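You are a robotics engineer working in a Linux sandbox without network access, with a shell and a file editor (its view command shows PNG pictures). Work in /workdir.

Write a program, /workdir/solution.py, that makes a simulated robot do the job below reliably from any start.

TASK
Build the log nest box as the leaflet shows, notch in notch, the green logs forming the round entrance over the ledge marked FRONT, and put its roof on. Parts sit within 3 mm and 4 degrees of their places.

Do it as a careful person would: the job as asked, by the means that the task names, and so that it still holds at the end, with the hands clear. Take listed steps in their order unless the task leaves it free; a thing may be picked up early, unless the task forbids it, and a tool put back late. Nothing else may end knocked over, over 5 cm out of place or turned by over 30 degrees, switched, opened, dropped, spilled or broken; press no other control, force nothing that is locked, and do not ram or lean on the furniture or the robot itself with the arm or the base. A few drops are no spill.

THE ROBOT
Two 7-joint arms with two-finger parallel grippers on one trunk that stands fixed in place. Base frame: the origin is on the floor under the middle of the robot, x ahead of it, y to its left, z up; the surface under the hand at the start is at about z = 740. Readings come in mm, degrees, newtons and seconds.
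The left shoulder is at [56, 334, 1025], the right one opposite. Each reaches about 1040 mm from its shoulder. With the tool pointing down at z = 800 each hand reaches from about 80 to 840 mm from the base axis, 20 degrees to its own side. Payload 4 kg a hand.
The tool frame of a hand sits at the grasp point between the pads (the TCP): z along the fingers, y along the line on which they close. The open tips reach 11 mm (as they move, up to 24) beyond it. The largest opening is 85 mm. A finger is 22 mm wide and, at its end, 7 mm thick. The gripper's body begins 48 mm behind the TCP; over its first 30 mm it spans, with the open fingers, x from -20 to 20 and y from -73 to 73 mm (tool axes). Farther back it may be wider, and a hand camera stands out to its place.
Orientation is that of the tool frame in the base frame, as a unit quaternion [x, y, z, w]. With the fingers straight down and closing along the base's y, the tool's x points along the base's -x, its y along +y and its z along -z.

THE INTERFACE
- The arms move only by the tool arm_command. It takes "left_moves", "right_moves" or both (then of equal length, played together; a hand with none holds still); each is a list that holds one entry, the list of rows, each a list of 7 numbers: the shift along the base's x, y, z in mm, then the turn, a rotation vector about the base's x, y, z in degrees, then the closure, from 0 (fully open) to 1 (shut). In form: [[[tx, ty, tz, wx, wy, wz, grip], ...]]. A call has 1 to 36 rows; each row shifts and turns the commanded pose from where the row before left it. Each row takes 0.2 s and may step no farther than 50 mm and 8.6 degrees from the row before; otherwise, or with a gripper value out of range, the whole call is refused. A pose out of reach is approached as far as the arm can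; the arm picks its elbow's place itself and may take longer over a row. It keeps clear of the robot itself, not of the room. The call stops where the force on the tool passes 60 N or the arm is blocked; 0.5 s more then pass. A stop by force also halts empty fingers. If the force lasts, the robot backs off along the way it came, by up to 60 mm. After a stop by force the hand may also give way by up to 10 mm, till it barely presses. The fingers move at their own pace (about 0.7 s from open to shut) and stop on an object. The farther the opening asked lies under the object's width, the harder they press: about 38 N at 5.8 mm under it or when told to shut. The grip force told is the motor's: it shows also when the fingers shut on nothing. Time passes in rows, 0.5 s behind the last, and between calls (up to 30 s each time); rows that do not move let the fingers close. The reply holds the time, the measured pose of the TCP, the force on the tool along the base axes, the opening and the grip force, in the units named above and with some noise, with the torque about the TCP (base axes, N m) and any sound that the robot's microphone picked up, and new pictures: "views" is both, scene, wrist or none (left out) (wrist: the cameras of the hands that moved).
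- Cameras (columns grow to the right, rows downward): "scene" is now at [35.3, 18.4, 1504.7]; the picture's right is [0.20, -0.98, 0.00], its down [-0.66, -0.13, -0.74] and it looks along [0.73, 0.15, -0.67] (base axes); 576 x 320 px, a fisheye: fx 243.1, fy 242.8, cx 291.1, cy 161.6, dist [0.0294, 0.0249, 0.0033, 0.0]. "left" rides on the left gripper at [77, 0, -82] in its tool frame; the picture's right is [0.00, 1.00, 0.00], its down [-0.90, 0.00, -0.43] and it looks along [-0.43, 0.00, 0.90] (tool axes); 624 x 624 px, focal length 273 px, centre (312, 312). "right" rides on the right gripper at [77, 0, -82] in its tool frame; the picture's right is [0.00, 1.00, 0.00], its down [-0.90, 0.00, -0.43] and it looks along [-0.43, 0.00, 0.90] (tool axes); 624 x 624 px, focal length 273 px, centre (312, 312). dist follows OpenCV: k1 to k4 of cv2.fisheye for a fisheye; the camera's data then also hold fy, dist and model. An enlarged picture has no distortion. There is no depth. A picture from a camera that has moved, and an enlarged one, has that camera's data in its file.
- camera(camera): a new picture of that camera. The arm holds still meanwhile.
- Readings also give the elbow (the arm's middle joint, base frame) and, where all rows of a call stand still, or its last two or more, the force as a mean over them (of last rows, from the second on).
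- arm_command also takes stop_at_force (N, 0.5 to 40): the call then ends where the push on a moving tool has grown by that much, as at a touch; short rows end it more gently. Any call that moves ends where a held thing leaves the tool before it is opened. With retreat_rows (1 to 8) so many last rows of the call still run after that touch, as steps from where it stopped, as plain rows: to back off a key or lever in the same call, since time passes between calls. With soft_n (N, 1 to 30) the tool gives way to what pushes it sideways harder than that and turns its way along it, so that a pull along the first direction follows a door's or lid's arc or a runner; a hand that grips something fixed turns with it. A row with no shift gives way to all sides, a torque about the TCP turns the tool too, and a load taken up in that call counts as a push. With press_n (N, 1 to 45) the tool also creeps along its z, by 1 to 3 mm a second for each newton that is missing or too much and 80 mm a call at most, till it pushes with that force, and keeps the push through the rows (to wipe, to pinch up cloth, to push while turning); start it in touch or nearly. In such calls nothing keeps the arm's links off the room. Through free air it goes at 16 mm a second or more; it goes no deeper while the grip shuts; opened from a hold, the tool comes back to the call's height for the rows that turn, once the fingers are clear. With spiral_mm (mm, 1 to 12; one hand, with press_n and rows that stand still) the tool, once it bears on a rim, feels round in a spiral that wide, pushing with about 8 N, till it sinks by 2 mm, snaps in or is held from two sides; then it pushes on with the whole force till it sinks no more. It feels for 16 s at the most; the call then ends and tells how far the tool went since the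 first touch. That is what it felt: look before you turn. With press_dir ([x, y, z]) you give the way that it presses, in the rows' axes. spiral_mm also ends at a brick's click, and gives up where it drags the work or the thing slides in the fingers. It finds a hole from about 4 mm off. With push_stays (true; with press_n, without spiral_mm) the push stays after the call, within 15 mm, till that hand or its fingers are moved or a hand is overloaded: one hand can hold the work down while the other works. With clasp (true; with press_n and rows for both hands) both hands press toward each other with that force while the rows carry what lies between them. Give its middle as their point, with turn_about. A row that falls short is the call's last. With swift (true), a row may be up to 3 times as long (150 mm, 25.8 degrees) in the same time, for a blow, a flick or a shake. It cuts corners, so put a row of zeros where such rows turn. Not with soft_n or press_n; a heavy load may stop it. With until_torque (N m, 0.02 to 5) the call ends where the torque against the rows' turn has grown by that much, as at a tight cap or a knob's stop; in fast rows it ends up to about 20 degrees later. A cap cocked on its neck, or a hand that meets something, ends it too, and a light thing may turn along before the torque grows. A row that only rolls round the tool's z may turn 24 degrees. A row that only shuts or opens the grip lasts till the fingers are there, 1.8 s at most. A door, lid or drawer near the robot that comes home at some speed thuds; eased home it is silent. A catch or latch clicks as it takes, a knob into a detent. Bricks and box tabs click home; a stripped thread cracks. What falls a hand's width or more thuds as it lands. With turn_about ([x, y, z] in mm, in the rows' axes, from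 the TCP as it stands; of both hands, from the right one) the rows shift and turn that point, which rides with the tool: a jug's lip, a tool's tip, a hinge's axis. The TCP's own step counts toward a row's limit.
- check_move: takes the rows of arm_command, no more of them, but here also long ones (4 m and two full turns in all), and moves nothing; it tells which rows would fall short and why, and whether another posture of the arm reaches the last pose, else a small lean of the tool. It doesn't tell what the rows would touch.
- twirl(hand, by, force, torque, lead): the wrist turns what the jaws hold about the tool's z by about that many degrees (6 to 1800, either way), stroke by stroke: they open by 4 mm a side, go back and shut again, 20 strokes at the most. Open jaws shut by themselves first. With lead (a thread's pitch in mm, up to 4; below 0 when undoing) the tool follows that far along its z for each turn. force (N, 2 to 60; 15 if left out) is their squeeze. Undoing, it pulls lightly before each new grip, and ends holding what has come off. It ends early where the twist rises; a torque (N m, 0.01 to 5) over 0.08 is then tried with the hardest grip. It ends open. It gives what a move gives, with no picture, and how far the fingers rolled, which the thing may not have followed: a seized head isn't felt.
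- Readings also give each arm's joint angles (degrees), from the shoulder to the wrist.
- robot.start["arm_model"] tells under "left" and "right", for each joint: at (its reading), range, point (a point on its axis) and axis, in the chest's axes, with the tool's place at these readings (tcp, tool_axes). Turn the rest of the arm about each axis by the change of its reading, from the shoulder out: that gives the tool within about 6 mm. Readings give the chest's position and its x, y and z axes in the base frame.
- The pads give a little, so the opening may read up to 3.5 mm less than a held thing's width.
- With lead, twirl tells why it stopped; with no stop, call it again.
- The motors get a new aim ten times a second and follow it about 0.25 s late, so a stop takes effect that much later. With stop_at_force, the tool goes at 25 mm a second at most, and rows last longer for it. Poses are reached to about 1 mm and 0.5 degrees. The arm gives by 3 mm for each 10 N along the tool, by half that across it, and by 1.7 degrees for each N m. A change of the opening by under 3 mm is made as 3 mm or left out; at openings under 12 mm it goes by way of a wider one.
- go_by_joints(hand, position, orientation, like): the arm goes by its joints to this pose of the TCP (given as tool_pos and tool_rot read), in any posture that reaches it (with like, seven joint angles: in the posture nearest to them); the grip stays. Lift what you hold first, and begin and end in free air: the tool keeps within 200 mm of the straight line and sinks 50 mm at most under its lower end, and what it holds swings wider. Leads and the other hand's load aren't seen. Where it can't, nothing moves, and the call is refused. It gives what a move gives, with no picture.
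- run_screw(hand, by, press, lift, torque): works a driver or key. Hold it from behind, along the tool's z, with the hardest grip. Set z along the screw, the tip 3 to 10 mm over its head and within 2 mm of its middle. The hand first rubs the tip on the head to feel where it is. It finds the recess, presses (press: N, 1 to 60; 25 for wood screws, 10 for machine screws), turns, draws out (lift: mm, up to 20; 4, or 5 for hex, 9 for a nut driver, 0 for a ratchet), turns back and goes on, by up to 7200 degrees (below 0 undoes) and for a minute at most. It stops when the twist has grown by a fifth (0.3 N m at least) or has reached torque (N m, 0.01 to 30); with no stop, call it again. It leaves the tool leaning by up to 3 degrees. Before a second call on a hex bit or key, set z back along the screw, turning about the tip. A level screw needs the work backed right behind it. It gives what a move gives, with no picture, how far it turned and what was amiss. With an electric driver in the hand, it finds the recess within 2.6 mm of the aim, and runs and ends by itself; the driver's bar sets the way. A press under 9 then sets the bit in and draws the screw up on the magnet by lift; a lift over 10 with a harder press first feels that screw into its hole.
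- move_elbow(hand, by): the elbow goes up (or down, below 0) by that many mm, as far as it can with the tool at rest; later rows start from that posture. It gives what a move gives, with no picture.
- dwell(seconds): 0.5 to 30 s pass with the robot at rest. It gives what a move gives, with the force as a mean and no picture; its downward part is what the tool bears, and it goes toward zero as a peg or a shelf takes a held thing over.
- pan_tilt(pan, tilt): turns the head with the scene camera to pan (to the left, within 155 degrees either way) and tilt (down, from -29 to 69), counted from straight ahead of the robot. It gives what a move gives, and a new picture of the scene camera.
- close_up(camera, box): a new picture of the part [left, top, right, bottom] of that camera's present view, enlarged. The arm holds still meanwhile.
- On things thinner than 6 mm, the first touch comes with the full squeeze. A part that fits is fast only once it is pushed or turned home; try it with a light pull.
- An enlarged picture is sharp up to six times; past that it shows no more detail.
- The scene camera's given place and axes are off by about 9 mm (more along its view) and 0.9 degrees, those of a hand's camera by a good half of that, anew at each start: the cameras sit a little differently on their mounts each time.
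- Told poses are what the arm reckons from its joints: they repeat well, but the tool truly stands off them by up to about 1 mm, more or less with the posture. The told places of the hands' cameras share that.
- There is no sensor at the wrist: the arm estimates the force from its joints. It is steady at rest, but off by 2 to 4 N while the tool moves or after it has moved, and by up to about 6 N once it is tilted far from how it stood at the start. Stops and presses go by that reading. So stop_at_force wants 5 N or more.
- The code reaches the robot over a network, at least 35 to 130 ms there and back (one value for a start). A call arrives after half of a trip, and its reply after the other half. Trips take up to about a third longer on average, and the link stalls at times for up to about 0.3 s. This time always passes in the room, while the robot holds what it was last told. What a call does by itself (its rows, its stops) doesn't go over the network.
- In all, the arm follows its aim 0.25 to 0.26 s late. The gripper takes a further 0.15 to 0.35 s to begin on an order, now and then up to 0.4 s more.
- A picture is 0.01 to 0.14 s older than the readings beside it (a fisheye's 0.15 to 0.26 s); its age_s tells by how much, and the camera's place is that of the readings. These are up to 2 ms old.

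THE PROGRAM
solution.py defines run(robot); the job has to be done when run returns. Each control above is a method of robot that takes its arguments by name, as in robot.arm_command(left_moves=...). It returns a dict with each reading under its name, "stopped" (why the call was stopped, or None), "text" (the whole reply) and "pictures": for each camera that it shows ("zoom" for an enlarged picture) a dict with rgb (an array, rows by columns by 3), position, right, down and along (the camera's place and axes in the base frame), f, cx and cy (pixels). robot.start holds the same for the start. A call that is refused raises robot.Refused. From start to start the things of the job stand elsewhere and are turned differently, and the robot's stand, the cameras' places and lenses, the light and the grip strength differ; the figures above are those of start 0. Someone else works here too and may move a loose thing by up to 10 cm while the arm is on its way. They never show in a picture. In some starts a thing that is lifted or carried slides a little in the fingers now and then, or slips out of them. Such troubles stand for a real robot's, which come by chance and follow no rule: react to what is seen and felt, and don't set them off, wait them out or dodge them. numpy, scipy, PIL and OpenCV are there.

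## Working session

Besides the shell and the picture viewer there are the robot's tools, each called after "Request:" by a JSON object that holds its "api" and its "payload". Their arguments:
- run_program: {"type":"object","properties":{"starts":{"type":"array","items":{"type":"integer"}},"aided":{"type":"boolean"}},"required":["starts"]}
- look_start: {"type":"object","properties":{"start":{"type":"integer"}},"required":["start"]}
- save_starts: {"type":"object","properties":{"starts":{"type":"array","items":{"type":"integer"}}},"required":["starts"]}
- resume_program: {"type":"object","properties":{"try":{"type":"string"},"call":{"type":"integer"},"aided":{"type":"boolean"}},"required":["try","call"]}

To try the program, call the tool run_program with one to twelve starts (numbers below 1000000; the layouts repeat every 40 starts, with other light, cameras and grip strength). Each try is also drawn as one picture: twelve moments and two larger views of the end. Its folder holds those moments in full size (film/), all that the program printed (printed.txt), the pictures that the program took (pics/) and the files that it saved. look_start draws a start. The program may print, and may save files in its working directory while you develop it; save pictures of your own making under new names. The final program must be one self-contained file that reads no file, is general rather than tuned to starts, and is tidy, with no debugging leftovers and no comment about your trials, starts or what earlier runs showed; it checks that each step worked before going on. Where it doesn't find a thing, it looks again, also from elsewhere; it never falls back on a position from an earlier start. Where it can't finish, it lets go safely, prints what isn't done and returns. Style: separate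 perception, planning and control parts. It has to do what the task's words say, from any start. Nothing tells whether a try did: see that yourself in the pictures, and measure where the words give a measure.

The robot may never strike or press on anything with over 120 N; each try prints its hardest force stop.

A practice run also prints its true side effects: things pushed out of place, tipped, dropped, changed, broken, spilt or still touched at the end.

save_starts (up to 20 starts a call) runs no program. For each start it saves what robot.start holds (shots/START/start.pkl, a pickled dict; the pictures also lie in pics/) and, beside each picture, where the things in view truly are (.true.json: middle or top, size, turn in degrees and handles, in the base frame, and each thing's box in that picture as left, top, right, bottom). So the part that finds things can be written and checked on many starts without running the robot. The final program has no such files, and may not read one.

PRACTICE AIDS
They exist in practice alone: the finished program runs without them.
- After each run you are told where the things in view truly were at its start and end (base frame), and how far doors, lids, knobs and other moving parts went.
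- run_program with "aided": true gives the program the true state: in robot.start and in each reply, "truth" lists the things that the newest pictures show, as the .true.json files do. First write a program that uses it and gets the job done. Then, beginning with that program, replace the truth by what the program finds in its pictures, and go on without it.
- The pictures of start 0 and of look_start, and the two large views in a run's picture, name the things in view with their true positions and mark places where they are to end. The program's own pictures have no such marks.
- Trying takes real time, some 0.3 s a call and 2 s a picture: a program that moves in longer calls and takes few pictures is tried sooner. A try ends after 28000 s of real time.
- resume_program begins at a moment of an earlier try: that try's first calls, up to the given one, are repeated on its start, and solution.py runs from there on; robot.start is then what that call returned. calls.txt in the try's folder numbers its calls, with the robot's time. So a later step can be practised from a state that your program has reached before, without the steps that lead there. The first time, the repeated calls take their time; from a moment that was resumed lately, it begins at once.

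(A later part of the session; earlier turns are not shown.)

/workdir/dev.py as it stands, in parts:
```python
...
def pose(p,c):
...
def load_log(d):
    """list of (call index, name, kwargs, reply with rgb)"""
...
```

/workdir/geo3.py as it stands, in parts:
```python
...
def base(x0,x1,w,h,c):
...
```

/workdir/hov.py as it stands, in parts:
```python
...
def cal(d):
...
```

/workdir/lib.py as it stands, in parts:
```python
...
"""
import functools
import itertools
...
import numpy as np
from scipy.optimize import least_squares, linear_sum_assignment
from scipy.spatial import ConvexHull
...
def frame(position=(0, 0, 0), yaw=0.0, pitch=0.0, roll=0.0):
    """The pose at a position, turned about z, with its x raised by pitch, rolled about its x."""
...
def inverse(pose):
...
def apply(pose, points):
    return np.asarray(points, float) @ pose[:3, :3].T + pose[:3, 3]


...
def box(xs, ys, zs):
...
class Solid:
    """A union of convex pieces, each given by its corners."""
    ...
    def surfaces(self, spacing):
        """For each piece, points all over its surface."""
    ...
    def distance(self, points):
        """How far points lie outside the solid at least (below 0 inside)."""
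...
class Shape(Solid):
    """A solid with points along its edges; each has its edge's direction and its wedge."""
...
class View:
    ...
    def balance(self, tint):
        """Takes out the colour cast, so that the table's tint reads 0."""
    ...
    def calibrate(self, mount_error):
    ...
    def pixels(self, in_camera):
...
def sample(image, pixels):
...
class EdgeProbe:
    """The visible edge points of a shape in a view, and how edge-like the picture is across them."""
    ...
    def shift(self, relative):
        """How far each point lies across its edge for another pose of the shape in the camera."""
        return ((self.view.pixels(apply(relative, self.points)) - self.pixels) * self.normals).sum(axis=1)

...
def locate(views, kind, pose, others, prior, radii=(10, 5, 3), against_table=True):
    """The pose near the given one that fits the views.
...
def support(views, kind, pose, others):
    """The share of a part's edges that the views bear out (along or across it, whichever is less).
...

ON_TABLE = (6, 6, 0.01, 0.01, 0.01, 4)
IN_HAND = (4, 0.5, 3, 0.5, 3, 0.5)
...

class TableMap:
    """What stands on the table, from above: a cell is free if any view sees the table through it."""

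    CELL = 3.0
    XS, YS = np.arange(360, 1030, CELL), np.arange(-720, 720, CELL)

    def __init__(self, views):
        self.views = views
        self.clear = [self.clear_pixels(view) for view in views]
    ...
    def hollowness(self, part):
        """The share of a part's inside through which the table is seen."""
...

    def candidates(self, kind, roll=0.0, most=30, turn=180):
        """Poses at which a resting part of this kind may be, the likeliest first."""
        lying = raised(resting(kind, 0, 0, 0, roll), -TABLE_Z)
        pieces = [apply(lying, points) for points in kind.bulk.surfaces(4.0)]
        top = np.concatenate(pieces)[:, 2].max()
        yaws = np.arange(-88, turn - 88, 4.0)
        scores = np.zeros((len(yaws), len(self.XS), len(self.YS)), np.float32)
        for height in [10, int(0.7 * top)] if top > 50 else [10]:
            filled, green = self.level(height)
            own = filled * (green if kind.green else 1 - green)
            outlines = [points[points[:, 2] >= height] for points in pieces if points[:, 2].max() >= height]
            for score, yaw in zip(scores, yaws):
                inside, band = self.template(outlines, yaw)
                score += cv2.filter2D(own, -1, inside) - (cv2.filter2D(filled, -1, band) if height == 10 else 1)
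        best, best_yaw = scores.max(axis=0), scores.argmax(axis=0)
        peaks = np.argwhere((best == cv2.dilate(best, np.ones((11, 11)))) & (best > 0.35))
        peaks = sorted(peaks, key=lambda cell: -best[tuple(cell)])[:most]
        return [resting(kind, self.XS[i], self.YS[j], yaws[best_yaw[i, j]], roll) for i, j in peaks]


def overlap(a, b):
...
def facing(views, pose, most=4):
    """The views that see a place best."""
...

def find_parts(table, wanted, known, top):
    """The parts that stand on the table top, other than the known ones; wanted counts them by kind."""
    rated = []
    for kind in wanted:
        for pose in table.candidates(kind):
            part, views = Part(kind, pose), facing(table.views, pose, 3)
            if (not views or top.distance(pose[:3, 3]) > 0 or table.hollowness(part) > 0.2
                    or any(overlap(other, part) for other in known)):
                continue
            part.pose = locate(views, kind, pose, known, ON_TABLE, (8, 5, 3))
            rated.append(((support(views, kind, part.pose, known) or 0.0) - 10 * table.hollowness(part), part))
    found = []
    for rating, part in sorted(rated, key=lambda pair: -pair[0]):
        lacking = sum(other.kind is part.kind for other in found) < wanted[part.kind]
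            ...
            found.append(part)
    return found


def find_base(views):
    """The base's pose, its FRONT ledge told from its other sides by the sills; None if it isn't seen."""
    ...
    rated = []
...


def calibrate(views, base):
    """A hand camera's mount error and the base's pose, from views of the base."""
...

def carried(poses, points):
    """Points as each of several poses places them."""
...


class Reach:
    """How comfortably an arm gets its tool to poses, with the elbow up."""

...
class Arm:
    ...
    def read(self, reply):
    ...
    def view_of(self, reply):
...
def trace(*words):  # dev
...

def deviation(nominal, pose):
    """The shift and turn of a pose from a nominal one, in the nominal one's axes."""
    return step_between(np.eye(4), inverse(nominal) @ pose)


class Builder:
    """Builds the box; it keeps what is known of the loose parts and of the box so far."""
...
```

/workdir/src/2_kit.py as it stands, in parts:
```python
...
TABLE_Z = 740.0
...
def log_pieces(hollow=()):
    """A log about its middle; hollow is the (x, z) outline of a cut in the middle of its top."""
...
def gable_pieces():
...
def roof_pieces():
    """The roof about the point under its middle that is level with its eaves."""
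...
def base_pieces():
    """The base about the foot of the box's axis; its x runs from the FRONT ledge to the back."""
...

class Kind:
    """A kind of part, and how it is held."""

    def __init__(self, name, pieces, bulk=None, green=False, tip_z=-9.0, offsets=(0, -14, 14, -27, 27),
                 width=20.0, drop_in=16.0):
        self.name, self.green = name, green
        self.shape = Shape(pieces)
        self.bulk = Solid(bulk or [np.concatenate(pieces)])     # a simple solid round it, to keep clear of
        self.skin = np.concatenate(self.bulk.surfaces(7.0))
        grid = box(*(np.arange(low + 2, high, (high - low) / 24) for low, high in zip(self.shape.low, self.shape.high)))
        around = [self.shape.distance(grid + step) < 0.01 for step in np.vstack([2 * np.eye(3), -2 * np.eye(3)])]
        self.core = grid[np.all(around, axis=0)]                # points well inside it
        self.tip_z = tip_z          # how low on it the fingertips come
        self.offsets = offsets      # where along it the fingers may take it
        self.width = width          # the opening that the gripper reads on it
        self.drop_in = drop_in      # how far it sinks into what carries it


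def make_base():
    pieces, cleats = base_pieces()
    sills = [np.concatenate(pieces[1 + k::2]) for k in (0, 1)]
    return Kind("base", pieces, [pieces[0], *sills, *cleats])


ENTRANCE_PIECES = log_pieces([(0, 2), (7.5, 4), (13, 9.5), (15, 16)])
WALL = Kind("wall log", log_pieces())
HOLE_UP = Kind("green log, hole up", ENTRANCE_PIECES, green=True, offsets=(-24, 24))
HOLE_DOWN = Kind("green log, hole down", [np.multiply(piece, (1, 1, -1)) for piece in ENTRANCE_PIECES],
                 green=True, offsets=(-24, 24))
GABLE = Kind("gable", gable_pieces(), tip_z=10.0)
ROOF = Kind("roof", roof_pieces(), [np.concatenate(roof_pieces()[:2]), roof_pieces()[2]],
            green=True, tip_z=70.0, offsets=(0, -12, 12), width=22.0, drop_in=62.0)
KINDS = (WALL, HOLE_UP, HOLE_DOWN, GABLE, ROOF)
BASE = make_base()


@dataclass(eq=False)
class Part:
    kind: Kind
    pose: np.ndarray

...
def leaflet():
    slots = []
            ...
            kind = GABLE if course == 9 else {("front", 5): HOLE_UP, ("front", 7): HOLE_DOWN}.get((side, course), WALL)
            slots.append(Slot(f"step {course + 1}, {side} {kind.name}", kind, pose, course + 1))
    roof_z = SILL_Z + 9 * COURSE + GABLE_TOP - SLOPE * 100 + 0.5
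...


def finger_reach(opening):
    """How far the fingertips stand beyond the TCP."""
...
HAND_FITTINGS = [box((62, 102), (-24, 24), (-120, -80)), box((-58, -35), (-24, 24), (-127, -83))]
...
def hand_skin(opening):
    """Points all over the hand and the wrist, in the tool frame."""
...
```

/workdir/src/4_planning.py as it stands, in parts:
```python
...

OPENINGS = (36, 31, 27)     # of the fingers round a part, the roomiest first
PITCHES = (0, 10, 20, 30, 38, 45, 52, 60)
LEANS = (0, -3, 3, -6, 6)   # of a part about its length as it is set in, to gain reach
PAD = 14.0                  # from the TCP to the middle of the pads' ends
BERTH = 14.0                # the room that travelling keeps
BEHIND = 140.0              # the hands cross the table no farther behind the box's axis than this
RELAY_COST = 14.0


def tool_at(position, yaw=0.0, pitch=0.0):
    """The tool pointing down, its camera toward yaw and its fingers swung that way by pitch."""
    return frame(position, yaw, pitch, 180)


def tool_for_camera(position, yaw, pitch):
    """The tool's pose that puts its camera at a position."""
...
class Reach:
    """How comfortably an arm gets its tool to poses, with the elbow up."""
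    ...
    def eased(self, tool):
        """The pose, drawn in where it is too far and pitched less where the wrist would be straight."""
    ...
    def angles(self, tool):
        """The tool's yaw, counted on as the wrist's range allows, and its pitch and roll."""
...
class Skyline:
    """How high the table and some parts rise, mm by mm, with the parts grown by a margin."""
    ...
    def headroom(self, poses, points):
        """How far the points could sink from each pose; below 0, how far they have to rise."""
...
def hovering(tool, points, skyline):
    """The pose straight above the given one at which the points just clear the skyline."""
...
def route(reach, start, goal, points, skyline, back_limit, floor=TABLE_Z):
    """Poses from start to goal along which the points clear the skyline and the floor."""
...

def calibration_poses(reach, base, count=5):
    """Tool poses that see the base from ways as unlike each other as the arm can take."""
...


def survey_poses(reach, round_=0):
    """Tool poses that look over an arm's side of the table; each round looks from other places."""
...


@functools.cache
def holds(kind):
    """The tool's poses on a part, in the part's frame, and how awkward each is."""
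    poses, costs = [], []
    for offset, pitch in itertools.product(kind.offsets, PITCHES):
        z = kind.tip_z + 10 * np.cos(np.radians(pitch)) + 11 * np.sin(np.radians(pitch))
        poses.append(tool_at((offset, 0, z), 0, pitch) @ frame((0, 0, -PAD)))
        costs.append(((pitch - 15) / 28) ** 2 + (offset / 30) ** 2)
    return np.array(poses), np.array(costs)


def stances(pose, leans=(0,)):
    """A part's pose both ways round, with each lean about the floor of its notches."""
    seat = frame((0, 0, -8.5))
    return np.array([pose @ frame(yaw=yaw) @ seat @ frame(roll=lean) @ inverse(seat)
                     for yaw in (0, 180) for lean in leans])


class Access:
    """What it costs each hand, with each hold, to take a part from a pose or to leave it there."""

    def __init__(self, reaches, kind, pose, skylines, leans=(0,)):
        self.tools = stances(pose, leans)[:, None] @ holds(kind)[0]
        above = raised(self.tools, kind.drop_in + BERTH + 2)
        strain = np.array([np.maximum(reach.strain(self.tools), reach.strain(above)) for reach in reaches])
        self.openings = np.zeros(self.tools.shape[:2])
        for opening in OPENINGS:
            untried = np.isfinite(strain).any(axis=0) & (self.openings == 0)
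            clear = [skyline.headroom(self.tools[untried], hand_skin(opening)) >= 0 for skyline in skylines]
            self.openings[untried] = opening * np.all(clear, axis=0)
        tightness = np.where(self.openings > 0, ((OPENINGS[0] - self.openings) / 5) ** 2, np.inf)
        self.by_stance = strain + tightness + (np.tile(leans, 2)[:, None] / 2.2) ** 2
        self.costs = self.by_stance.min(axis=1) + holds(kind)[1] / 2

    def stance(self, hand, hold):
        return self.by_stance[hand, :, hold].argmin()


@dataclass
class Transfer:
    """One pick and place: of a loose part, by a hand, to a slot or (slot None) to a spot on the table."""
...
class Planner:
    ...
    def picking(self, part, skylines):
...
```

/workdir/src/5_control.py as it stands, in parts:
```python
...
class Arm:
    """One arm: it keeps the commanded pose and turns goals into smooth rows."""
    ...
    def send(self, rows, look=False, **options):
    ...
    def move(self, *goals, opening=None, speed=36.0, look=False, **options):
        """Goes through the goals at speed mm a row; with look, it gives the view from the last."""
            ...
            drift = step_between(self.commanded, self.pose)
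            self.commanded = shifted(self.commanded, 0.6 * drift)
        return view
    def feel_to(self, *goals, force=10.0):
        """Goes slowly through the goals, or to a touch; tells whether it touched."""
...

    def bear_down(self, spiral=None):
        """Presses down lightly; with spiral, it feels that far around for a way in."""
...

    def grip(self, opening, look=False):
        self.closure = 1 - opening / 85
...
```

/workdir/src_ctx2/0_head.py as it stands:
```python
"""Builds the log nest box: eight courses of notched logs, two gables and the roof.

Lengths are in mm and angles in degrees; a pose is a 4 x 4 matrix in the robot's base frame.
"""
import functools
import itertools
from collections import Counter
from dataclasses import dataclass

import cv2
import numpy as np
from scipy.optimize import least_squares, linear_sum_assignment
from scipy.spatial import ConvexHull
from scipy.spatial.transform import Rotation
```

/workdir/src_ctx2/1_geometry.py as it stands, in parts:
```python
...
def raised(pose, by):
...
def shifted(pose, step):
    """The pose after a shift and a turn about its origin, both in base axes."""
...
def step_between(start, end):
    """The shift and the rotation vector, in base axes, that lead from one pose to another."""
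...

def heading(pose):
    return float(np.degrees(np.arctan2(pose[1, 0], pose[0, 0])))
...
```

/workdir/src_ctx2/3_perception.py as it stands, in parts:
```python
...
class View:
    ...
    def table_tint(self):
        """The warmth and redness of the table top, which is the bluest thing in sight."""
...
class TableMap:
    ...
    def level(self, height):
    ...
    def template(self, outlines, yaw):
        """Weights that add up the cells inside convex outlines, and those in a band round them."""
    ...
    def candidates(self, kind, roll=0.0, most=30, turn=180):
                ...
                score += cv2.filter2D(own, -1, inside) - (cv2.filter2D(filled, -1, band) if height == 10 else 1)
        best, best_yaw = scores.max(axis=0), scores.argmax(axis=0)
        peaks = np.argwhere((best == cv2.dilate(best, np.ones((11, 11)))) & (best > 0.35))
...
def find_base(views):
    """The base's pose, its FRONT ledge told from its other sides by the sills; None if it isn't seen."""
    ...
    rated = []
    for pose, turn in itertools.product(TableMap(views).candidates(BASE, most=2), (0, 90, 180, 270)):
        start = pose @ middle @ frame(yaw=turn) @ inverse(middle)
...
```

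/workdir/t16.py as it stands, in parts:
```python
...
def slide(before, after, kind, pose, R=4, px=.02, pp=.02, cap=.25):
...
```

View /workdir/pics/a.png

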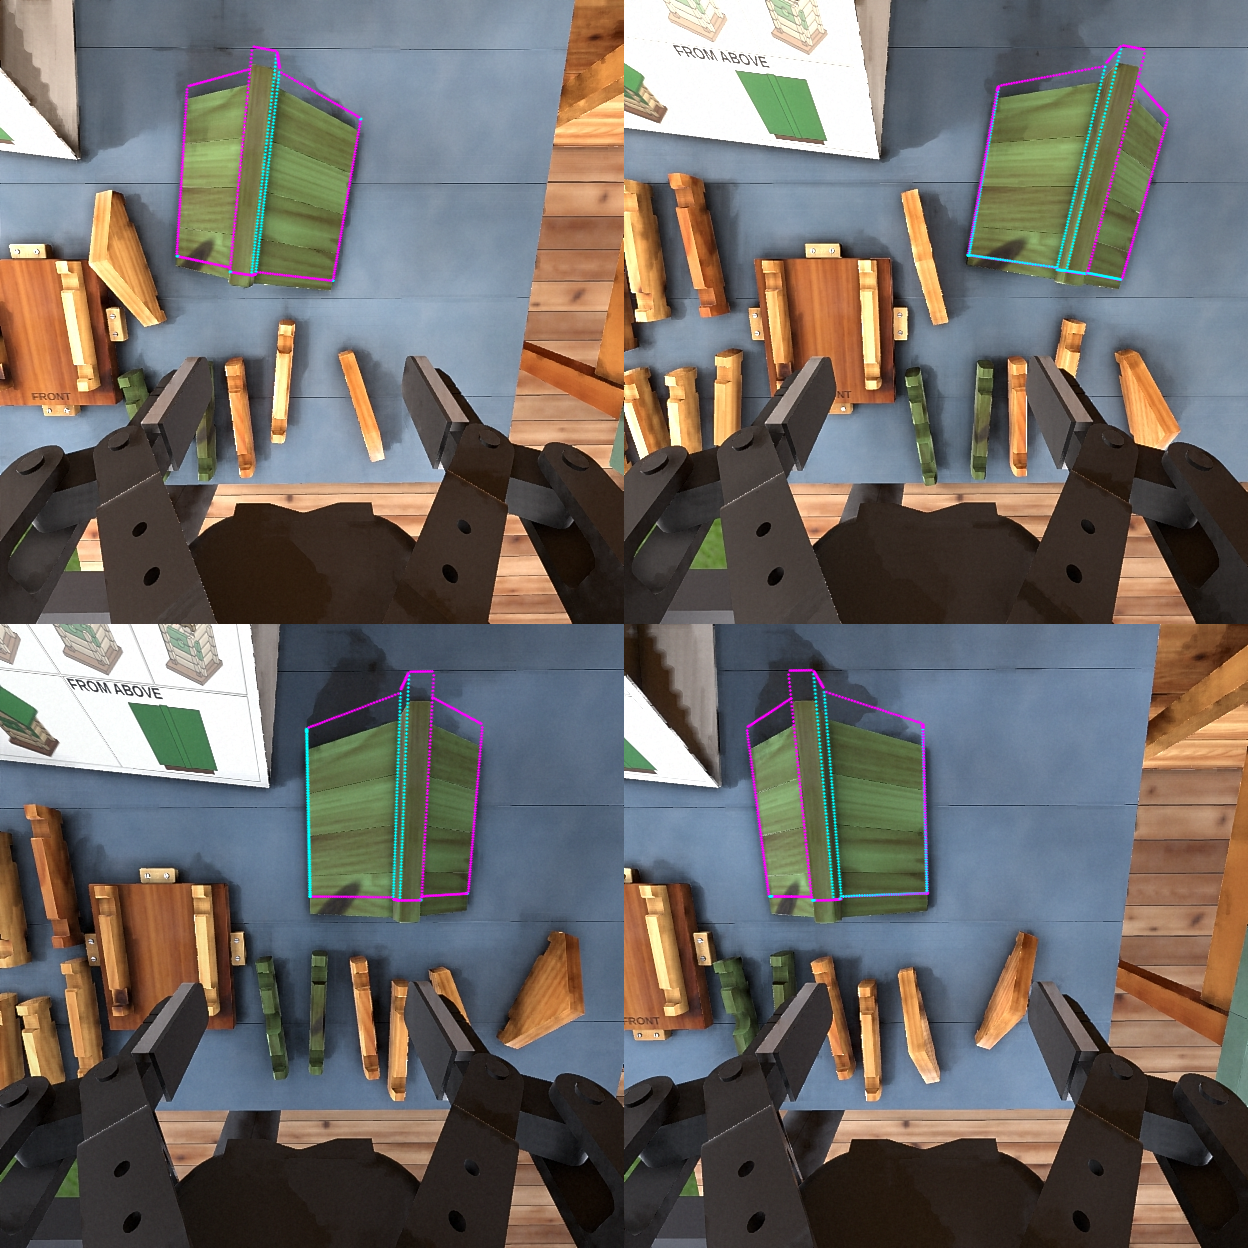

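```bash
cd /workdir && cat > sub.py <<'E'
def sub(f,a,b):
    f='src/'+f;t=open(f).read(); assert t.count(a)==1,(f,a,t.count(a)); open(f,'w').write(t.replace(a,b))
def between(f,a,b,new):
    f='src/'+f;t=open(f).read(); i=t.index(a); j=t.index(b,i) if b else len(t); open(f,'w').write(t[:i]+new+t[j:])
E
python3 - <<'E'
from sub import *
between('2_kit.py','class Kind:','@dataclass(eq=False)','''class Kind:
    """A kind of part with a certain face up, and how the fingers take it from above."""

    def __init__(self, stock, pieces, bulk=None, width=20.0, tip_z=-9.0, offsets=(0, -14, 14, -27, 27),
                 awkward=(), drop_in=16.0, two_way=True):
        self.stock = stock          # what the part is, however it lies
        self.green = stock in ("green log", "roof")
        self.shape = Shape(pieces)
        self.bulk = Solid(bulk or [np.concatenate(pieces)])     # a simple solid round it, to keep clear of
        self.skin = np.concatenate(self.bulk.surfaces(7.0))
        grid = box(*(np.arange(low + 2, high, (high - low) / 24) for low, high in zip(self.shape.low, self.shape.high)))
        around = [self.shape.distance(grid + step) < 0.01 for step in np.vstack([2 * np.eye(3), -2 * np.eye(3)])]
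        self.core = grid[np.all(around, axis=0)]                # points well inside it
        self.width = width          # the opening that the gripper reads on it
        self.openings = [min(width + room, 85.0) for room in (16, 11, 7)]
        self.tip_z = tip_z          # how low on it the fingertips come
        self.offsets = offsets      # where along it the fingers take it
        self.awkward = awkward      # (offset, tip_z) of holds for when those are blocked
        self.drop_in = drop_in      # how far it sinks into what carries it
        self.two_way = two_way      # whether it is the same with its ends swapped
        self.turns = []             # (kind, its pose in this one's frame) after a quarter turn about its length

    def on_side(self, **holding):
        """The kind of this part when it has fallen on its side."""
        lay = frame(roll=90) @ frame((0, 0, -(self.shape.low[2] + self.shape.high[2]) / 2))
        flat = Kind(self.stock, [apply(lay, piece) for piece in self.shape.pieces], tip_z=-6.5,
                    width=self.shape.high[2] - self.shape.low[2], **holding)
        flat.turns_into(self, lay)
        return flat

    def turns_into(self, other, pose):
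        self.turns.append((other, pose))
        other.turns.append((self, inverse(pose)))


def make_base():
    pieces, cleats = base_pieces()
    sills = [np.concatenate(pieces[1 + k::2]) for k in (0, 1)]
    return Kind("base", pieces, [pieces[0], *sills, *cleats])


ENTRANCE_PIECES = log_pieces([(0, 2), (7.5, 4), (13, 9.5), (15, 16)])
LOG_HOLDS = ((-73, -9), (73, -9), (-24, 5), (24, 5))
FLAT_HOLDS = ((-74, -6.5), (74, -6.5))
BASE = make_base()
WALL = Kind("wall log", log_pieces(), awkward=LOG_HOLDS)
HOLE_UP = Kind("green log", ENTRANCE_PIECES, offsets=(-24, 24), awkward=LOG_HOLDS)
HOLE_DOWN = Kind("green log", [np.multiply(piece, (1, 1, -1)) for piece in ENTRANCE_PIECES], offsets=(-24, 24),
                 awkward=LOG_HOLDS)
GABLE = Kind("gable", gable_pieces(), tip_z=10.0, awkward=((-44, -5), (44, -5), (0, 30)))
ROOF = Kind("roof", roof_pieces(), [np.concatenate(roof_pieces()[:2]), roof_pieces()[2]], width=22.0, tip_z=70.0,
            offsets=(0, -12, 12), drop_in=62.0)
WALL_FLAT = WALL.on_side(offsets=(0, -30, 30), awkward=FLAT_HOLDS)
GREEN_FLAT = HOLE_UP.on_side(offsets=(-30, 30), awkward=FLAT_HOLDS, two_way=False)
GABLE_FLAT = GABLE.on_side(offsets=(0,), two_way=False)
WALL_FLAT.turns_into(WALL, frame(roll=-90))
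GREEN_FLAT.turns_into(HOLE_DOWN, frame(roll=-90))
KINDS = (WALL, HOLE_UP, HOLE_DOWN, GABLE, ROOF, WALL_FLAT, GREEN_FLAT, GABLE_FLAT)


''')
sub('2_kit.py','{side} {kind.name}','{side} {kind.stock}')
# perception
between('3_perception.py','ON_TABLE = ','class TableMap','''def slide(before, after, kind, pose):
    """How a held part has moved in the fingers between two views, in its own frame; None if it can't be told.

    pose is the part's at the first view. The pictures are compared across the part's edges.
    """
    def standard(profiles):
        profiles = np.sqrt(np.minimum(profiles, 0.25))
        profiles = profiles - profiles.mean(axis=-1, keepdims=True)
        return profiles / np.sqrt((profiles ** 2).sum(axis=-1, keepdims=True) + 0.02)

    reach = 24
    after = copy.copy(after)
    after.camera, after.tool, after.gripper = before.camera, before.tool, before.gripper
    was, now = EdgeProbe(before, kind.shape, pose, [], 4), EdgeProbe(after, kind.shape, pose, [], 4 + reach)
    pattern = standard(was.strength)
    likeness = np.einsum("ik,isk->is", pattern, standard(sliding_window_view(now.strength, len(was.offsets), axis=1)))
    weights = 1 / np.where(was.lengthwise, was.lengthwise.sum(), (~was.lengthwise).sum())
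    weights /= weights @ (pattern ** 2).sum(axis=1)
    best = np.zeros(3)
    for steps in (box(range(-6, 7), range(-16, 3), range(-6, 7)), box(*[np.linspace(-1, 1, 9)] * 3)):
        trials = best + steps
        moves = np.array([frame((x, 0, z), pitch=pitch) for x, z, pitch in trials])
        columns = 2 * (was.shift(inverse(before.camera) @ pose @ moves) + reach)
        scores = sample(np.float32(likeness), np.stack(np.broadcast_arrays(columns, range(len(weights))), axis=-1))
        scores = scores @ weights - 0.02 * np.abs(trials[:, ::2]).sum(axis=1)
        best = trials[scores.argmax()]
    trace("    slide", best, scores.max())  # dev
    return frame((best[0], 0, best[1]), pitch=best[2]) if scores.max() > 0.4 else None


ON_TABLE = (6, 6, 0.01, 0.01, 0.01, 4)
IN_BOX = (1, 1, 1, 1, 1, 1)


def resting(kind, x, y, yaw):
    """The pose of a part that rests on the table."""
    return frame((x, y, TABLE_Z - kind.shape.low[2]), yaw)


''')
sub('3_perception.py','''        return ((self.view.pixels(apply(relative, self.points)) - self.pixels) * self.normals).sum(axis=1)''','''        return ((self.view.pixels(apply(relative, self.points)) - self.pixels) * self.normals).sum(axis=-1)''')
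sub('1_geometry.py','''    return np.asarray(points, float) @ pose[:3, :3].T + pose[:3, 3]''','''    """Points as a pose, or each of an array of poses, places them."""
    placed = np.asarray(points, float) @ np.swapaxes(pose[..., :3, :3], -1, -2)
    return placed + (pose[..., None, :3, 3] if pose.ndim > 2 else pose[:3, 3])''')
between('3_perception.py','    def candidates(','        scores = np.zeros','''    def candidates(self, kind, most=30):
        """Poses at which a resting part of this kind may be, the likeliest first."""
        pieces = [points - (0, 0, kind.shape.low[2]) for points in kind.bulk.surfaces(4.0)]
        top = np.concatenate(pieces)[:, 2].max()
        yaws = np.arange(-88, 92 if kind.two_way else 272, 4.0)
''')
sub('3_perception.py','yaws[best_yaw[i, j]], roll)','yaws[best_yaw[i, j]])')
between('3_perception.py','def find_parts(','def find_base','''def find_parts(table, wanted, known, top, guesses=()):
    """The parts that rest on the table top, other than the known ones; wanted counts them by stock."""
    def rate(kind, pose):
        views = facing(table.views, pose, 3)
        part = Part(kind, locate(views, kind, pose, known, ON_TABLE, (8, 5, 3)))
        return (support(views, kind, part.pose, known) or 0.0) - 10 * table.hollowness(part), part

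    rated = []
    candidates = [Part(kind, pose) for kind in KINDS if wanted[kind.stock] for pose in table.candidates(kind)]
    for part in [*guesses, *candidates]:
        if (facing(table.views, part.pose) and top.distance(part.pose[:3, 3]) < -15 and table.hollowness(part) < 0.2
                and not any(overlap(other, part) for other in known)):
            rated.append(rate(part.kind, part.pose))
            if rated[-1][0] < 0.6:
                starts = [part.pose @ frame((along, 0, 0)) for along in (-18, 18)]
                rated += [rate(part.kind, start) for start in starts if facing(table.views, start)]
    found = []
    for rating, part in sorted(rated, key=lambda pair: -pair[0]):
        lacking = sum(other.kind.stock == part.kind.stock for other in found) < wanted[part.kind.stock]
        if rating > 0.45 and lacking and not any(overlap(other, part) for other in known + found):
            found.append(part)
            part.rating = rating  # dev
    find_parts.rated = rated  # dev
    return found


''')
sub('0_head.py','import functools','import copy\nimport functools')
sub('0_head.py','from scipy.optimize','from numpy.lib.stride_tricks import sliding_window_view\nfrom scipy.optimize')
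t=open('src/4_planning.py').read()
a=t.index('def carried(');b=t.index('class Reach')
t=(t[:a]+t[b:]).replace('carried(','apply(')
open('src/4_planning.py','w').write(t)
E
cat lib.py >/dev/null; cat src/[0-3]_*.py > lib.py; echo "
def trace(*a): pass
for _k,_n in zip(KINDS,'wall up down gable roof WALLFLAT GREENFLAT GABLEFLAT'.split()): _k.name=_n" >> lib.py
cat > t18.py <<'E'
from hov import *
from lib import *
import time
def views_between(d,C,a,b):
    L=load_log(d);return [view_of(r,h).balance(C[h][0]).calibrate(C[h][1]) for n,kw,r in L[a:b+1] for h in C if h in r['pictures']]
ALL=Counter({'wall log':14,'green log':2,'gable':2,'roof':1})
if __name__=='__main__':
  for st,a,b,nb in ((50,1,23,0),(52,1,23,0),(0,79,83,5),(48,83,87,4),(43,57,61,2)):
    d=f'runs/010_start{st}';C=cal(d);base=Part(BASE,C['left'][2])
    top=TableMap(views_between(d,C,1,23)).top()
    T=TableMap(views_between(d,C,a,b));t=time.time()
    built=[base]+[Part(s.kind,base.pose@s.pose) for s in leaflet()[:nb]]
    F=find_parts(T,ALL,built,top)
    print(st,round(time.time()-t),len(find_parts.rated),top.low[:2],top.high[:2],[f'{p.kind.name} {p.pose[0,3]:.0f},{p.pose[1,3]:.0f} {p.rating:.2f}' for p in F])
    print('   rest',[f'{p.kind.name} {p.pose[0,3]:.0f},{p.pose[1,3]:.0f} {r:.2f}' for r,p in sorted(find_parts.rated,key=lambda x:-x[0]) if not any(p.kind is q.kind and np.linalg.norm(p.pose-q.pose)<4 for q in F)][:6])
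E
python3 t18.py
```

```text
50 16 157 [ 396. -696.] [1029.  597.] ['gable 544,-474 0.91', 'roof 819,-345 0.89', 'wall 520,211 0.83', 'wall 541,318 0.83', 'wall 730,313 0.82', 'wall 532,-305 0.82', 'gable 747,-179 0.82', 'wall 779,390 0.82', 'wall 708,268 0.81', 'wall 586,-364 0.80', 'wall 547,96 0.80', 'wall 520,160 0.80', 'wall 714,223 0.80', 'wall 560,410 0.80', 'wall 522,273 0.79', 'down 528,-255 0.76', 'up 518,-172 0.75', 'wall 756,168 0.71', 'wall 762,97 0.63']
   rest ['up 528,-255 0.52', 'wall 544,-474 0.46', 'down 518,-172 0.44', 'GREENFLAT 834,-263 0.27', 'GREENFLAT 844,-264 0.27', 'GREENFLAT 821,-260 0.23']
52 13 125 [ 405. -648.] [1029.  648.] ['gable 604,-493 0.93', 'roof 806,-289 0.93', 'wall 536,-311 0.85', 'gable 553,-379 0.84', 'wall 740,309 0.83', 'wall 520,235 0.83', 'wall 520,342 0.82', 'wall 756,374 0.81', 'wall 569,-264 0.80', 'wall 765,415 0.80', 'wall 754,121 0.80', 'wall 734,259 0.80', 'wall 514,181 0.80', 'down 577,-200 0.79', 'wall 583,476 0.76', 'wall 569,116 0.76', 'wall 517,288 0.75', 'wall 730,192 0.75', 'up 570,-139 0.71']
   rest ['up 577,-200 0.41', 'down 570,-139 0.34', 'wall 604,-493 0.34', 'wall 555,-379 0.28', 'GREENFLAT 806,-205 0.27', 'wall 553,-379 0.25']
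0 11 123 [ 399. -546.] [1029.  717.] ['gable 542,-260 0.88', 'wall 575,-204 0.85', 'WALLFLAT 573,-128 0.85', 'gable 666,-420 0.82', 'up 557,-47 0.79', 'roof 790,-218 0.78']
   rest ['down 557,-47 0.60', 'wall 573,-131 0.41', 'wall 543,-259 0.37', 'wall 542,-259 0.37', 'wall 667,-420 0.35', 'GREENFLAT 731,-205 0.31']
48 13 167 [ 408. -645.] [1029.  648.] ['wall 518,320 0.87', 'roof 741,-281 0.84', 'WALLFLAT 595,145 0.84', 'wall 510,-269 0.83', 'down 526,-212 0.81', 'gable 487,-461 0.79', 'wall 525,268 0.78', 'wall 536,-309 0.77', 'up 521,-138 0.77', 'gable 537,-348 0.76']
   rest ['up 526,-212 0.71', 'down 521,-139 0.55', 'WALLFLAT 525,274 0.51', 'gable 537,-309 0.50', 'wall 473,-268 0.44', 'WALLFLAT 517,313 0.42']
43 12 150 [ 450. -648.] [1029.  648.] ['gable 657,-525 0.89', 'wall 576,-266 0.84', 'roof 788,-312 0.81', 'gable 587,-396 0.81', 'wall 580,270 0.79', 'wall 588,-318 0.79', 'wall 591,152 0.77', 'up 641,-150 0.76', 'wall 781,206 0.74', 'down 591,-211 0.74', 'wall 583,365 0.73', 'WALLFLAT 586,316 0.53']
   rest ['up 591,-211 0.66', 'WALLFLAT 583,371 0.57', 'WALLFLAT 781,213 0.56', 'down 641,-150 0.55', 'GABLEFLAT 782,234 0.55', 'WALLFLAT 795,213 0.47']
```

```bash
cd /workdir && cat > t19.py <<'E'
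from dev import *
for st,h,a,b in ((41,'right',41,45),(52,'left',138,142),(47,'right',141,145),(51,'left',136,139)):
    L=pickle.load(open(f'runs/010_start{st}/log.pkl','rb'))
    for i in range(a,b):
        n,kw,r=L[i];hh='left' if 'left_moves' in kw else 'right';rows=np.array(kw[hh+'_moves'][0])
        print(st,i,rows[:,:3].sum(0),'moved',np.array(r[hh+'_tool_pos'])-L[i-1][2][hh+'_tool_pos'],r[hh+'_ft_force'],r[hh+'_gripper_width'],[k for k in kw if 'moves' not in k and k!='views'],str(r['stopped'])[:40])
E
python3 t19.py
```

```text
41 41 [ -0.08   0.33 -31.55] moved [ -0.7   0.7 -24.8] [0.1, -0.4, -2.5] 20.0 ['stop_at_force'] stopped in row 10 (right hand): the forc
41 42 [0. 0. 0.] moved [ 0.2  0.1 -5.3] [-5.2, -2.5, 10.8] 20.0 ['press_n', 'press_dir'] None
41 43 [0. 0. 0.] moved [-0.1 -0.1  0. ] [-0.5, -0.2, -2.8] 35.6 [] None
41 44 [ 0.  0. 45.] moved [ 0.3  0.1 36.8] [-1.6, 0.0, -1.3] 35.6 [] None
52 138 [  0.49  -0.06 -30.8 ] moved [  1.2  -0.3 -20.2] [-1.5, 2.1, -0.1] 20.1 ['stop_at_force'] stopped in row 9 (left hand): the force 
52 139 [0. 0. 0.] moved [ 0.7  0.  -4.9] [-1.8, 2.5, 10.8] 20.1 ['press_n', 'press_dir'] None
52 140 [0. 0. 0.] moved [-0.1 -0.1  0.2] [-1.1, 2.0, 0.9] 36.0 [] None
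52 141 [ 0.  0. 45.] moved [-0.5  0.3 37.4] [0.3, 2.2, -0.9] 36.0 [] None
47 141 [  0.15   0.   -30.98] moved [  0.1   0.7 -28.7] [0.3, 0.3, 0.0] 20.0 ['stop_at_force'] stopped in row 10 (left hand): the force
47 142 [0. 0. 0.] moved [ 1.3 -0.6 -0.2] [-1.5, 1.4, 10.0] 20.0 ['press_n', 'press_dir'] None
47 143 [0. 0. 0.] moved [-0.2  0.1  0.2] [0.2, -0.7, -0.3] 35.6 [] None
47 144 [ 0.  0. 45.] moved [-1.2 -0.1 34.7] [-0.6, 0.4, -2.1] 35.6 [] None
51 136 [ -0.04   0.18 -30.74] moved [ -0.1   0.5 -23.9] [-1.8, -0.8, 8.9] 20.1 ['stop_at_force'] None
51 137 [0. 0. 0.] moved [ 1.1  0.4 -0.3] [-0.4, -1.1, 5.6] 20.1 ['press_n', 'press_dir', 'spiral_mm'] None
51 138 [ 0.  0. 30.] moved [-2.4  0.1 23.7] [-1.7, 0.0, -1.4] 20.1 [] None
```

```bash
cd /workdir && python3 - <<'E'
from sub import *
# ---- perception: known parts are left out of the map's scores; two passes
between('3_perception.py','    def candidates(','        best, best_yaw','''    def unexplained(self, known):
        """0 for the cells that known parts cover, 1 for the others."""
        cells = np.ones((len(self.XS), len(self.YS)), np.float32)
        for part in known:
            corners = (apply(part.pose, part.kind.skin)[:, 1::-1] - (self.YS[0], self.XS[0])) / self.CELL
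            cv2.fillConvexPoly(cells, cv2.convexHull(np.int32(corners * 16)), 0, shift=4)
        return cells

    def candidates(self, kind, known=(), most=30):
        """Poses at which a resting part of this kind may be, the likeliest first."""
        pieces = [points - (0, 0, kind.shape.low[2]) for points in kind.bulk.surfaces(4.0)]
        top = np.concatenate(pieces)[:, 2].max()
        yaws = np.arange(-88, 92 if kind.two_way else 272, 4.0)
        scores = np.zeros((len(yaws), len(self.XS), len(self.YS)), np.float32)
        for height in [10, int(0.7 * top)] if top > 50 else [10]:
            filled, green = self.level(height)
            filled = filled * self.unexplained(known)
            own = filled * (green if kind.green else 1 - green)
            outlines = [points[points[:, 2] >= height] for points in pieces if points[:, 2].max() >= height]
            for score, yaw in zip(scores, yaws):
                inside, band = self.template(outlines, yaw)
                score += cv2.filter2D(own, -1, inside) - (cv2.filter2D(filled, -1, band) if height == 10 else 1)
''')
between('3_perception.py','def find_parts(','def find_base','''def tally(needed, present):
    """How many parts of each stock are needed and not present; both are lists of kinds."""
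    return Counter(kind.stock for kind in needed) - Counter(kind.stock for kind in present)


def rate_guesses(table, guesses, known, top):
    """(rating, part) for the parts that rest where the guesses are, each fitted to the views."""
    def rate(kind, pose):
        views = facing(table.views, pose, 3)
        part = Part(kind, locate(views, kind, pose, known, ON_TABLE, (8, 5, 3)))
        return (support(views, kind, part.pose, known) or 0.0) - 10 * table.hollowness(part), part

    rated = []
    for part in guesses:
        if (facing(table.views, part.pose) and top.distance(part.pose[:3, 3]) < -15 and table.hollowness(part) < 0.2
                and not any(overlap(other, part) for other in known)):
            rated.append(rate(part.kind, part.pose))
            if rated[-1][0] < 0.6:
                starts = [part.pose @ frame((along, 0, 0)) for along in (-18, 18)]
                rated += [rate(part.kind, start) for start in starts if facing(table.views, start)]
    return rated


def choose(rated, least, needed, known):
    """The best of the rated parts that are needed and could all be there together."""
    def merit(pair):
        rating, part = pair
        spare = needed.count(part.kind) <= sum(other.kind is part.kind for other in chosen)
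        return rating - 0.1 * spare

    chosen = []
    while rated := [(rating, part) for rating, part in rated if rating > least
                    and tally(needed, [other.kind for other in chosen])[part.kind.stock]
                    and not any(overlap(other, part) for other in known + chosen)]:
        chosen.append(max(rated, key=merit)[1])
        chosen[-1].rating = max(rated, key=lambda pair: pair[1] is chosen[-1])[0]  # dev
    return chosen


def find_parts(table, needed, known, top, guesses=()):
    """The parts that rest on the table top, other than the known ones: first the plain ones, then the rest."""
    found = []
    for least in (0.7, 0.52):
        lacking = tally(needed, [part.kind for part in found])
        candidates = [Part(kind, pose) for kind in KINDS if lacking[kind.stock]
                      for pose in table.candidates(kind, known + found)]
        rated = rate_guesses(table, [*guesses, *candidates], known + found, top)
        found += choose(rated, least, without(needed, found), known + found)
    return found


def without(needed, parts):
    """The needed kinds that are left when the parts have each met one need, of their own kind if they can."""
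    left = list(needed)
    for part in sorted(parts, key=lambda part: part.kind not in needed):
        if same := [kind for kind in left if kind.stock == part.kind.stock]:
            left.remove(part.kind if part.kind in same else same[0])
    return left


''')
# simplify: 'without' alone does the counting
between('3_perception.py','def tally(','def rate_guesses','''def still_needed(needed, parts):
    """The needed kinds that are left when each part has met one need, of its own kind if it can."""
    left = list(needed)
    for part in sorted(parts, key=lambda part: part.kind not in needed):
        if same := [kind for kind in left if kind.stock == part.kind.stock]:
            left.remove(part.kind if part.kind in same else same[0])
    return left


def lying_ways(kinds):
    """All kinds that these parts can be, as they may lie."""
    return [kind for kind in KINDS if any(kind.stock == other.stock for other in kinds)]


''')
between('3_perception.py','def choose(','def find_base','''def choose(rated, least, needed, known):
    """The best of the rated parts that are needed and could all be there together; upright ones are likelier."""
    chosen = []
    while True:
        left = still_needed(needed, chosen)
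        rated = [(rating, part) for rating, part in rated if rating > least and part.kind in lying_ways(left)
                 and not any(overlap(other, part) for other in known + chosen)]
        if not rated:
            return chosen
        chosen.append(max(rated, key=lambda pair: pair[0] + 0.1 * (pair[1].kind in left))[1])
        chosen[-1].rating = max(rated, key=lambda pair: pair[1] is chosen[-1])[0]  # dev


def find_parts(table, needed, known, top, guesses=()):
    """The needed parts that rest on the table top beside the known ones: first the plain ones, then the rest."""
    found = []
    for least in (0.7, 0.52):
        left = still_needed(needed, found)
        candidates = [Part(kind, pose) for kind in lying_ways(left) for pose in table.candidates(kind, known + found)]
        found += choose(rate_guesses(table, [*guesses, *candidates], known + found, top), least, left, known + found)
    return found


''')
sub('3_perception.py','candidates(BASE, most=2)','candidates(BASE, most=2)')

# ---- planning
between('4_planning.py','OPENINGS = ','def tool_at','''PITCHES = (0, 10, 20, 30, 38, 45, 52, 60)
LEANS = (0, -3, 3, -6, 6)   # of a part about its length as it is set in, to gain reach
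BERTH = 14.0                # the room that travelling keeps
BEHIND = 140.0              # the hands cross the table no farther behind the box's axis than this
AWKWARD_COST = 8.0          # of a hold at a part's end or by its top
RELAY_COST = 14.0           # of setting a part down on the way and taking it anew


''')
between('4_planning.py','def calibration_poses','def survey_poses','''def viewing_poses(reach, point, height, back_limit, count=5):
    """Tool poses at a height that see a point from ways as unlike each other as the arm can take."""
    poses = []
    for yaw, pitch in itertools.product(range(-160, 161, 20), (0, 15, 30, 45)):
        pose = tool_for_camera(point, yaw, pitch)
        sight = pose[:3, :3] @ (-0.23, 0, 0.97)
        pose = frame(sight * (height - pose[2, 3]) / sight[2]) @ pose
        if reach.strain(pose) < 2.5 and max(apply(pose, HAND_FITTINGS[0])[:, 0]) < back_limit:
            poses.append(pose)
    chosen = sorted(poses, key=lambda pose: abs(heading(pose)))[:1]
    while len(chosen) < min(count, len(poses)):
        chosen.append(max(poses, key=lambda pose: min(np.linalg.norm(step_between(pose, other)[3:])
                                                      for other in chosen)))
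    return sorted(chosen, key=heading)


''')
between('4_planning.py','@functools.cache\ndef holds',None,'''@functools.cache
def holds(kind):
    """The tool's poses on a part, in the part's frame, and how awkward each is."""
    plain = [(offset, kind.tip_z, pitch, (offset / 30) ** 2) for offset in kind.offsets for pitch in PITCHES]
    awkward = [(*place, pitch, AWKWARD_COST) for place in kind.awkward for pitch in PITCHES[:6:2]]
    to_tcp = frame((0, 0, 10 - finger_reach(kind.width)))
    poses, costs = [], []
    for yaw, (offset, tip_z, pitch, cost) in itertools.product((0,) if kind.two_way else (0, 180), plain + awkward):
        z = tip_z + 10 * np.cos(np.radians(pitch)) + 11 * np.sin(np.radians(pitch))
        poses.append(frame(yaw=yaw) @ tool_at((offset, 0, z), 0, pitch) @ to_tcp)
        costs.append(((pitch - 15) / 28) ** 2 + cost)
    return np.array(poses), np.array(costs)


def stances(kind, pose, leans=(0,)):
    """A part's pose each way round that it is alike, with each lean about the floor of its notches."""
    seat = frame((0, 0, -8.5))
    return np.array([pose @ frame(yaw=yaw) @ seat @ frame(roll=lean) @ inverse(seat)
                     for yaw in ((0, 180) if kind.two_way else (0,)) for lean in leans])


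def cheapest(costs):
    return np.unravel_index(costs.argmin(), costs.shape)


class Access:
    """What it costs each hand, with each hold, to take a part from a pose or to leave it there."""

    def __init__(self, reaches, kind, pose, skylines, leans=(0,)):
        self.tools = stances(kind, pose, leans)[:, None] @ holds(kind)[0]
        above = raised(self.tools, kind.drop_in + BERTH + 2)
        strain = np.array([np.maximum(reach.strain(self.tools), reach.strain(above)) for reach in reaches])
        self.openings = np.zeros(self.tools.shape[:2])
        for opening in kind.openings:
            untried = np.isfinite(strain).any(axis=0) & (self.openings == 0)
            clear = [skyline.headroom(self.tools[untried], hand_skin(opening)) >= 0 for skyline in skylines]
            self.openings[untried] = opening * np.all(clear, axis=0)
        tightness = np.where(self.openings > 0, ((kind.openings[0] - self.openings) / 5) ** 2, np.inf)
        self.by_stance = strain + tightness + (np.resize(leans, (len(self.tools), 1)) / 2.2) ** 2
        self.costs = self.by_stance.min(axis=1) + holds(kind)[1] / 2

    def grip(self, hand, hold):
        """The tool's pose and the opening that suit a hand and a hold best."""
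        stance = self.by_stance[hand, :, hold].argmin()
        return self.tools[stance, hold], self.openings[stance, hold]


class Handover:
    """What it costs each hand, with each hold, to pass a part to the other, which takes it a quarter turn round.

    The part lies along x at the meeting place, and each hand slants to its own side.
    """

    def __init__(self, reaches, kind, turns, place):
        def strain(reach, tools):
            slanted = (reach.side * tools[:, 1, 2] < -0.3) & (tools[:, 2, 2] < -0.3)
            return np.where(slanted, reach.strain(tools), np.inf)

        def stations(tools):
            return apply(tools, [(0, 0, 14), (0, 0, -70)])[..., 0]

        gives = holds(kind)[0]
        self.costs, self.ways = np.full((2, len(gives)), np.inf), {}
        for (turned, relative), giver, yaw, roll in itertools.product(turns, (0, 1), (0, 180), (-45, 45)):
            meeting = frame(place, yaw, 0, roll)
            for stance in stances(turned, relative):
                takes, awkwardness = stance @ holds(turned)[0], holds(turned)[1]
                apart = stations(gives)[:, None] - stations(takes)
                clear = (apart * np.sign(apart[..., :1]) >= (38, 60)).all(axis=-1)
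                costs = (strain(reaches[giver], meeting @ gives)[:, None] + holds(kind)[1][:, None] / 2
                         + np.where(clear, strain(reaches[1 - giver], meeting @ takes) + awkwardness / 2, np.inf))
                for hold in np.flatnonzero(costs.min(axis=1) < self.costs[giver]):
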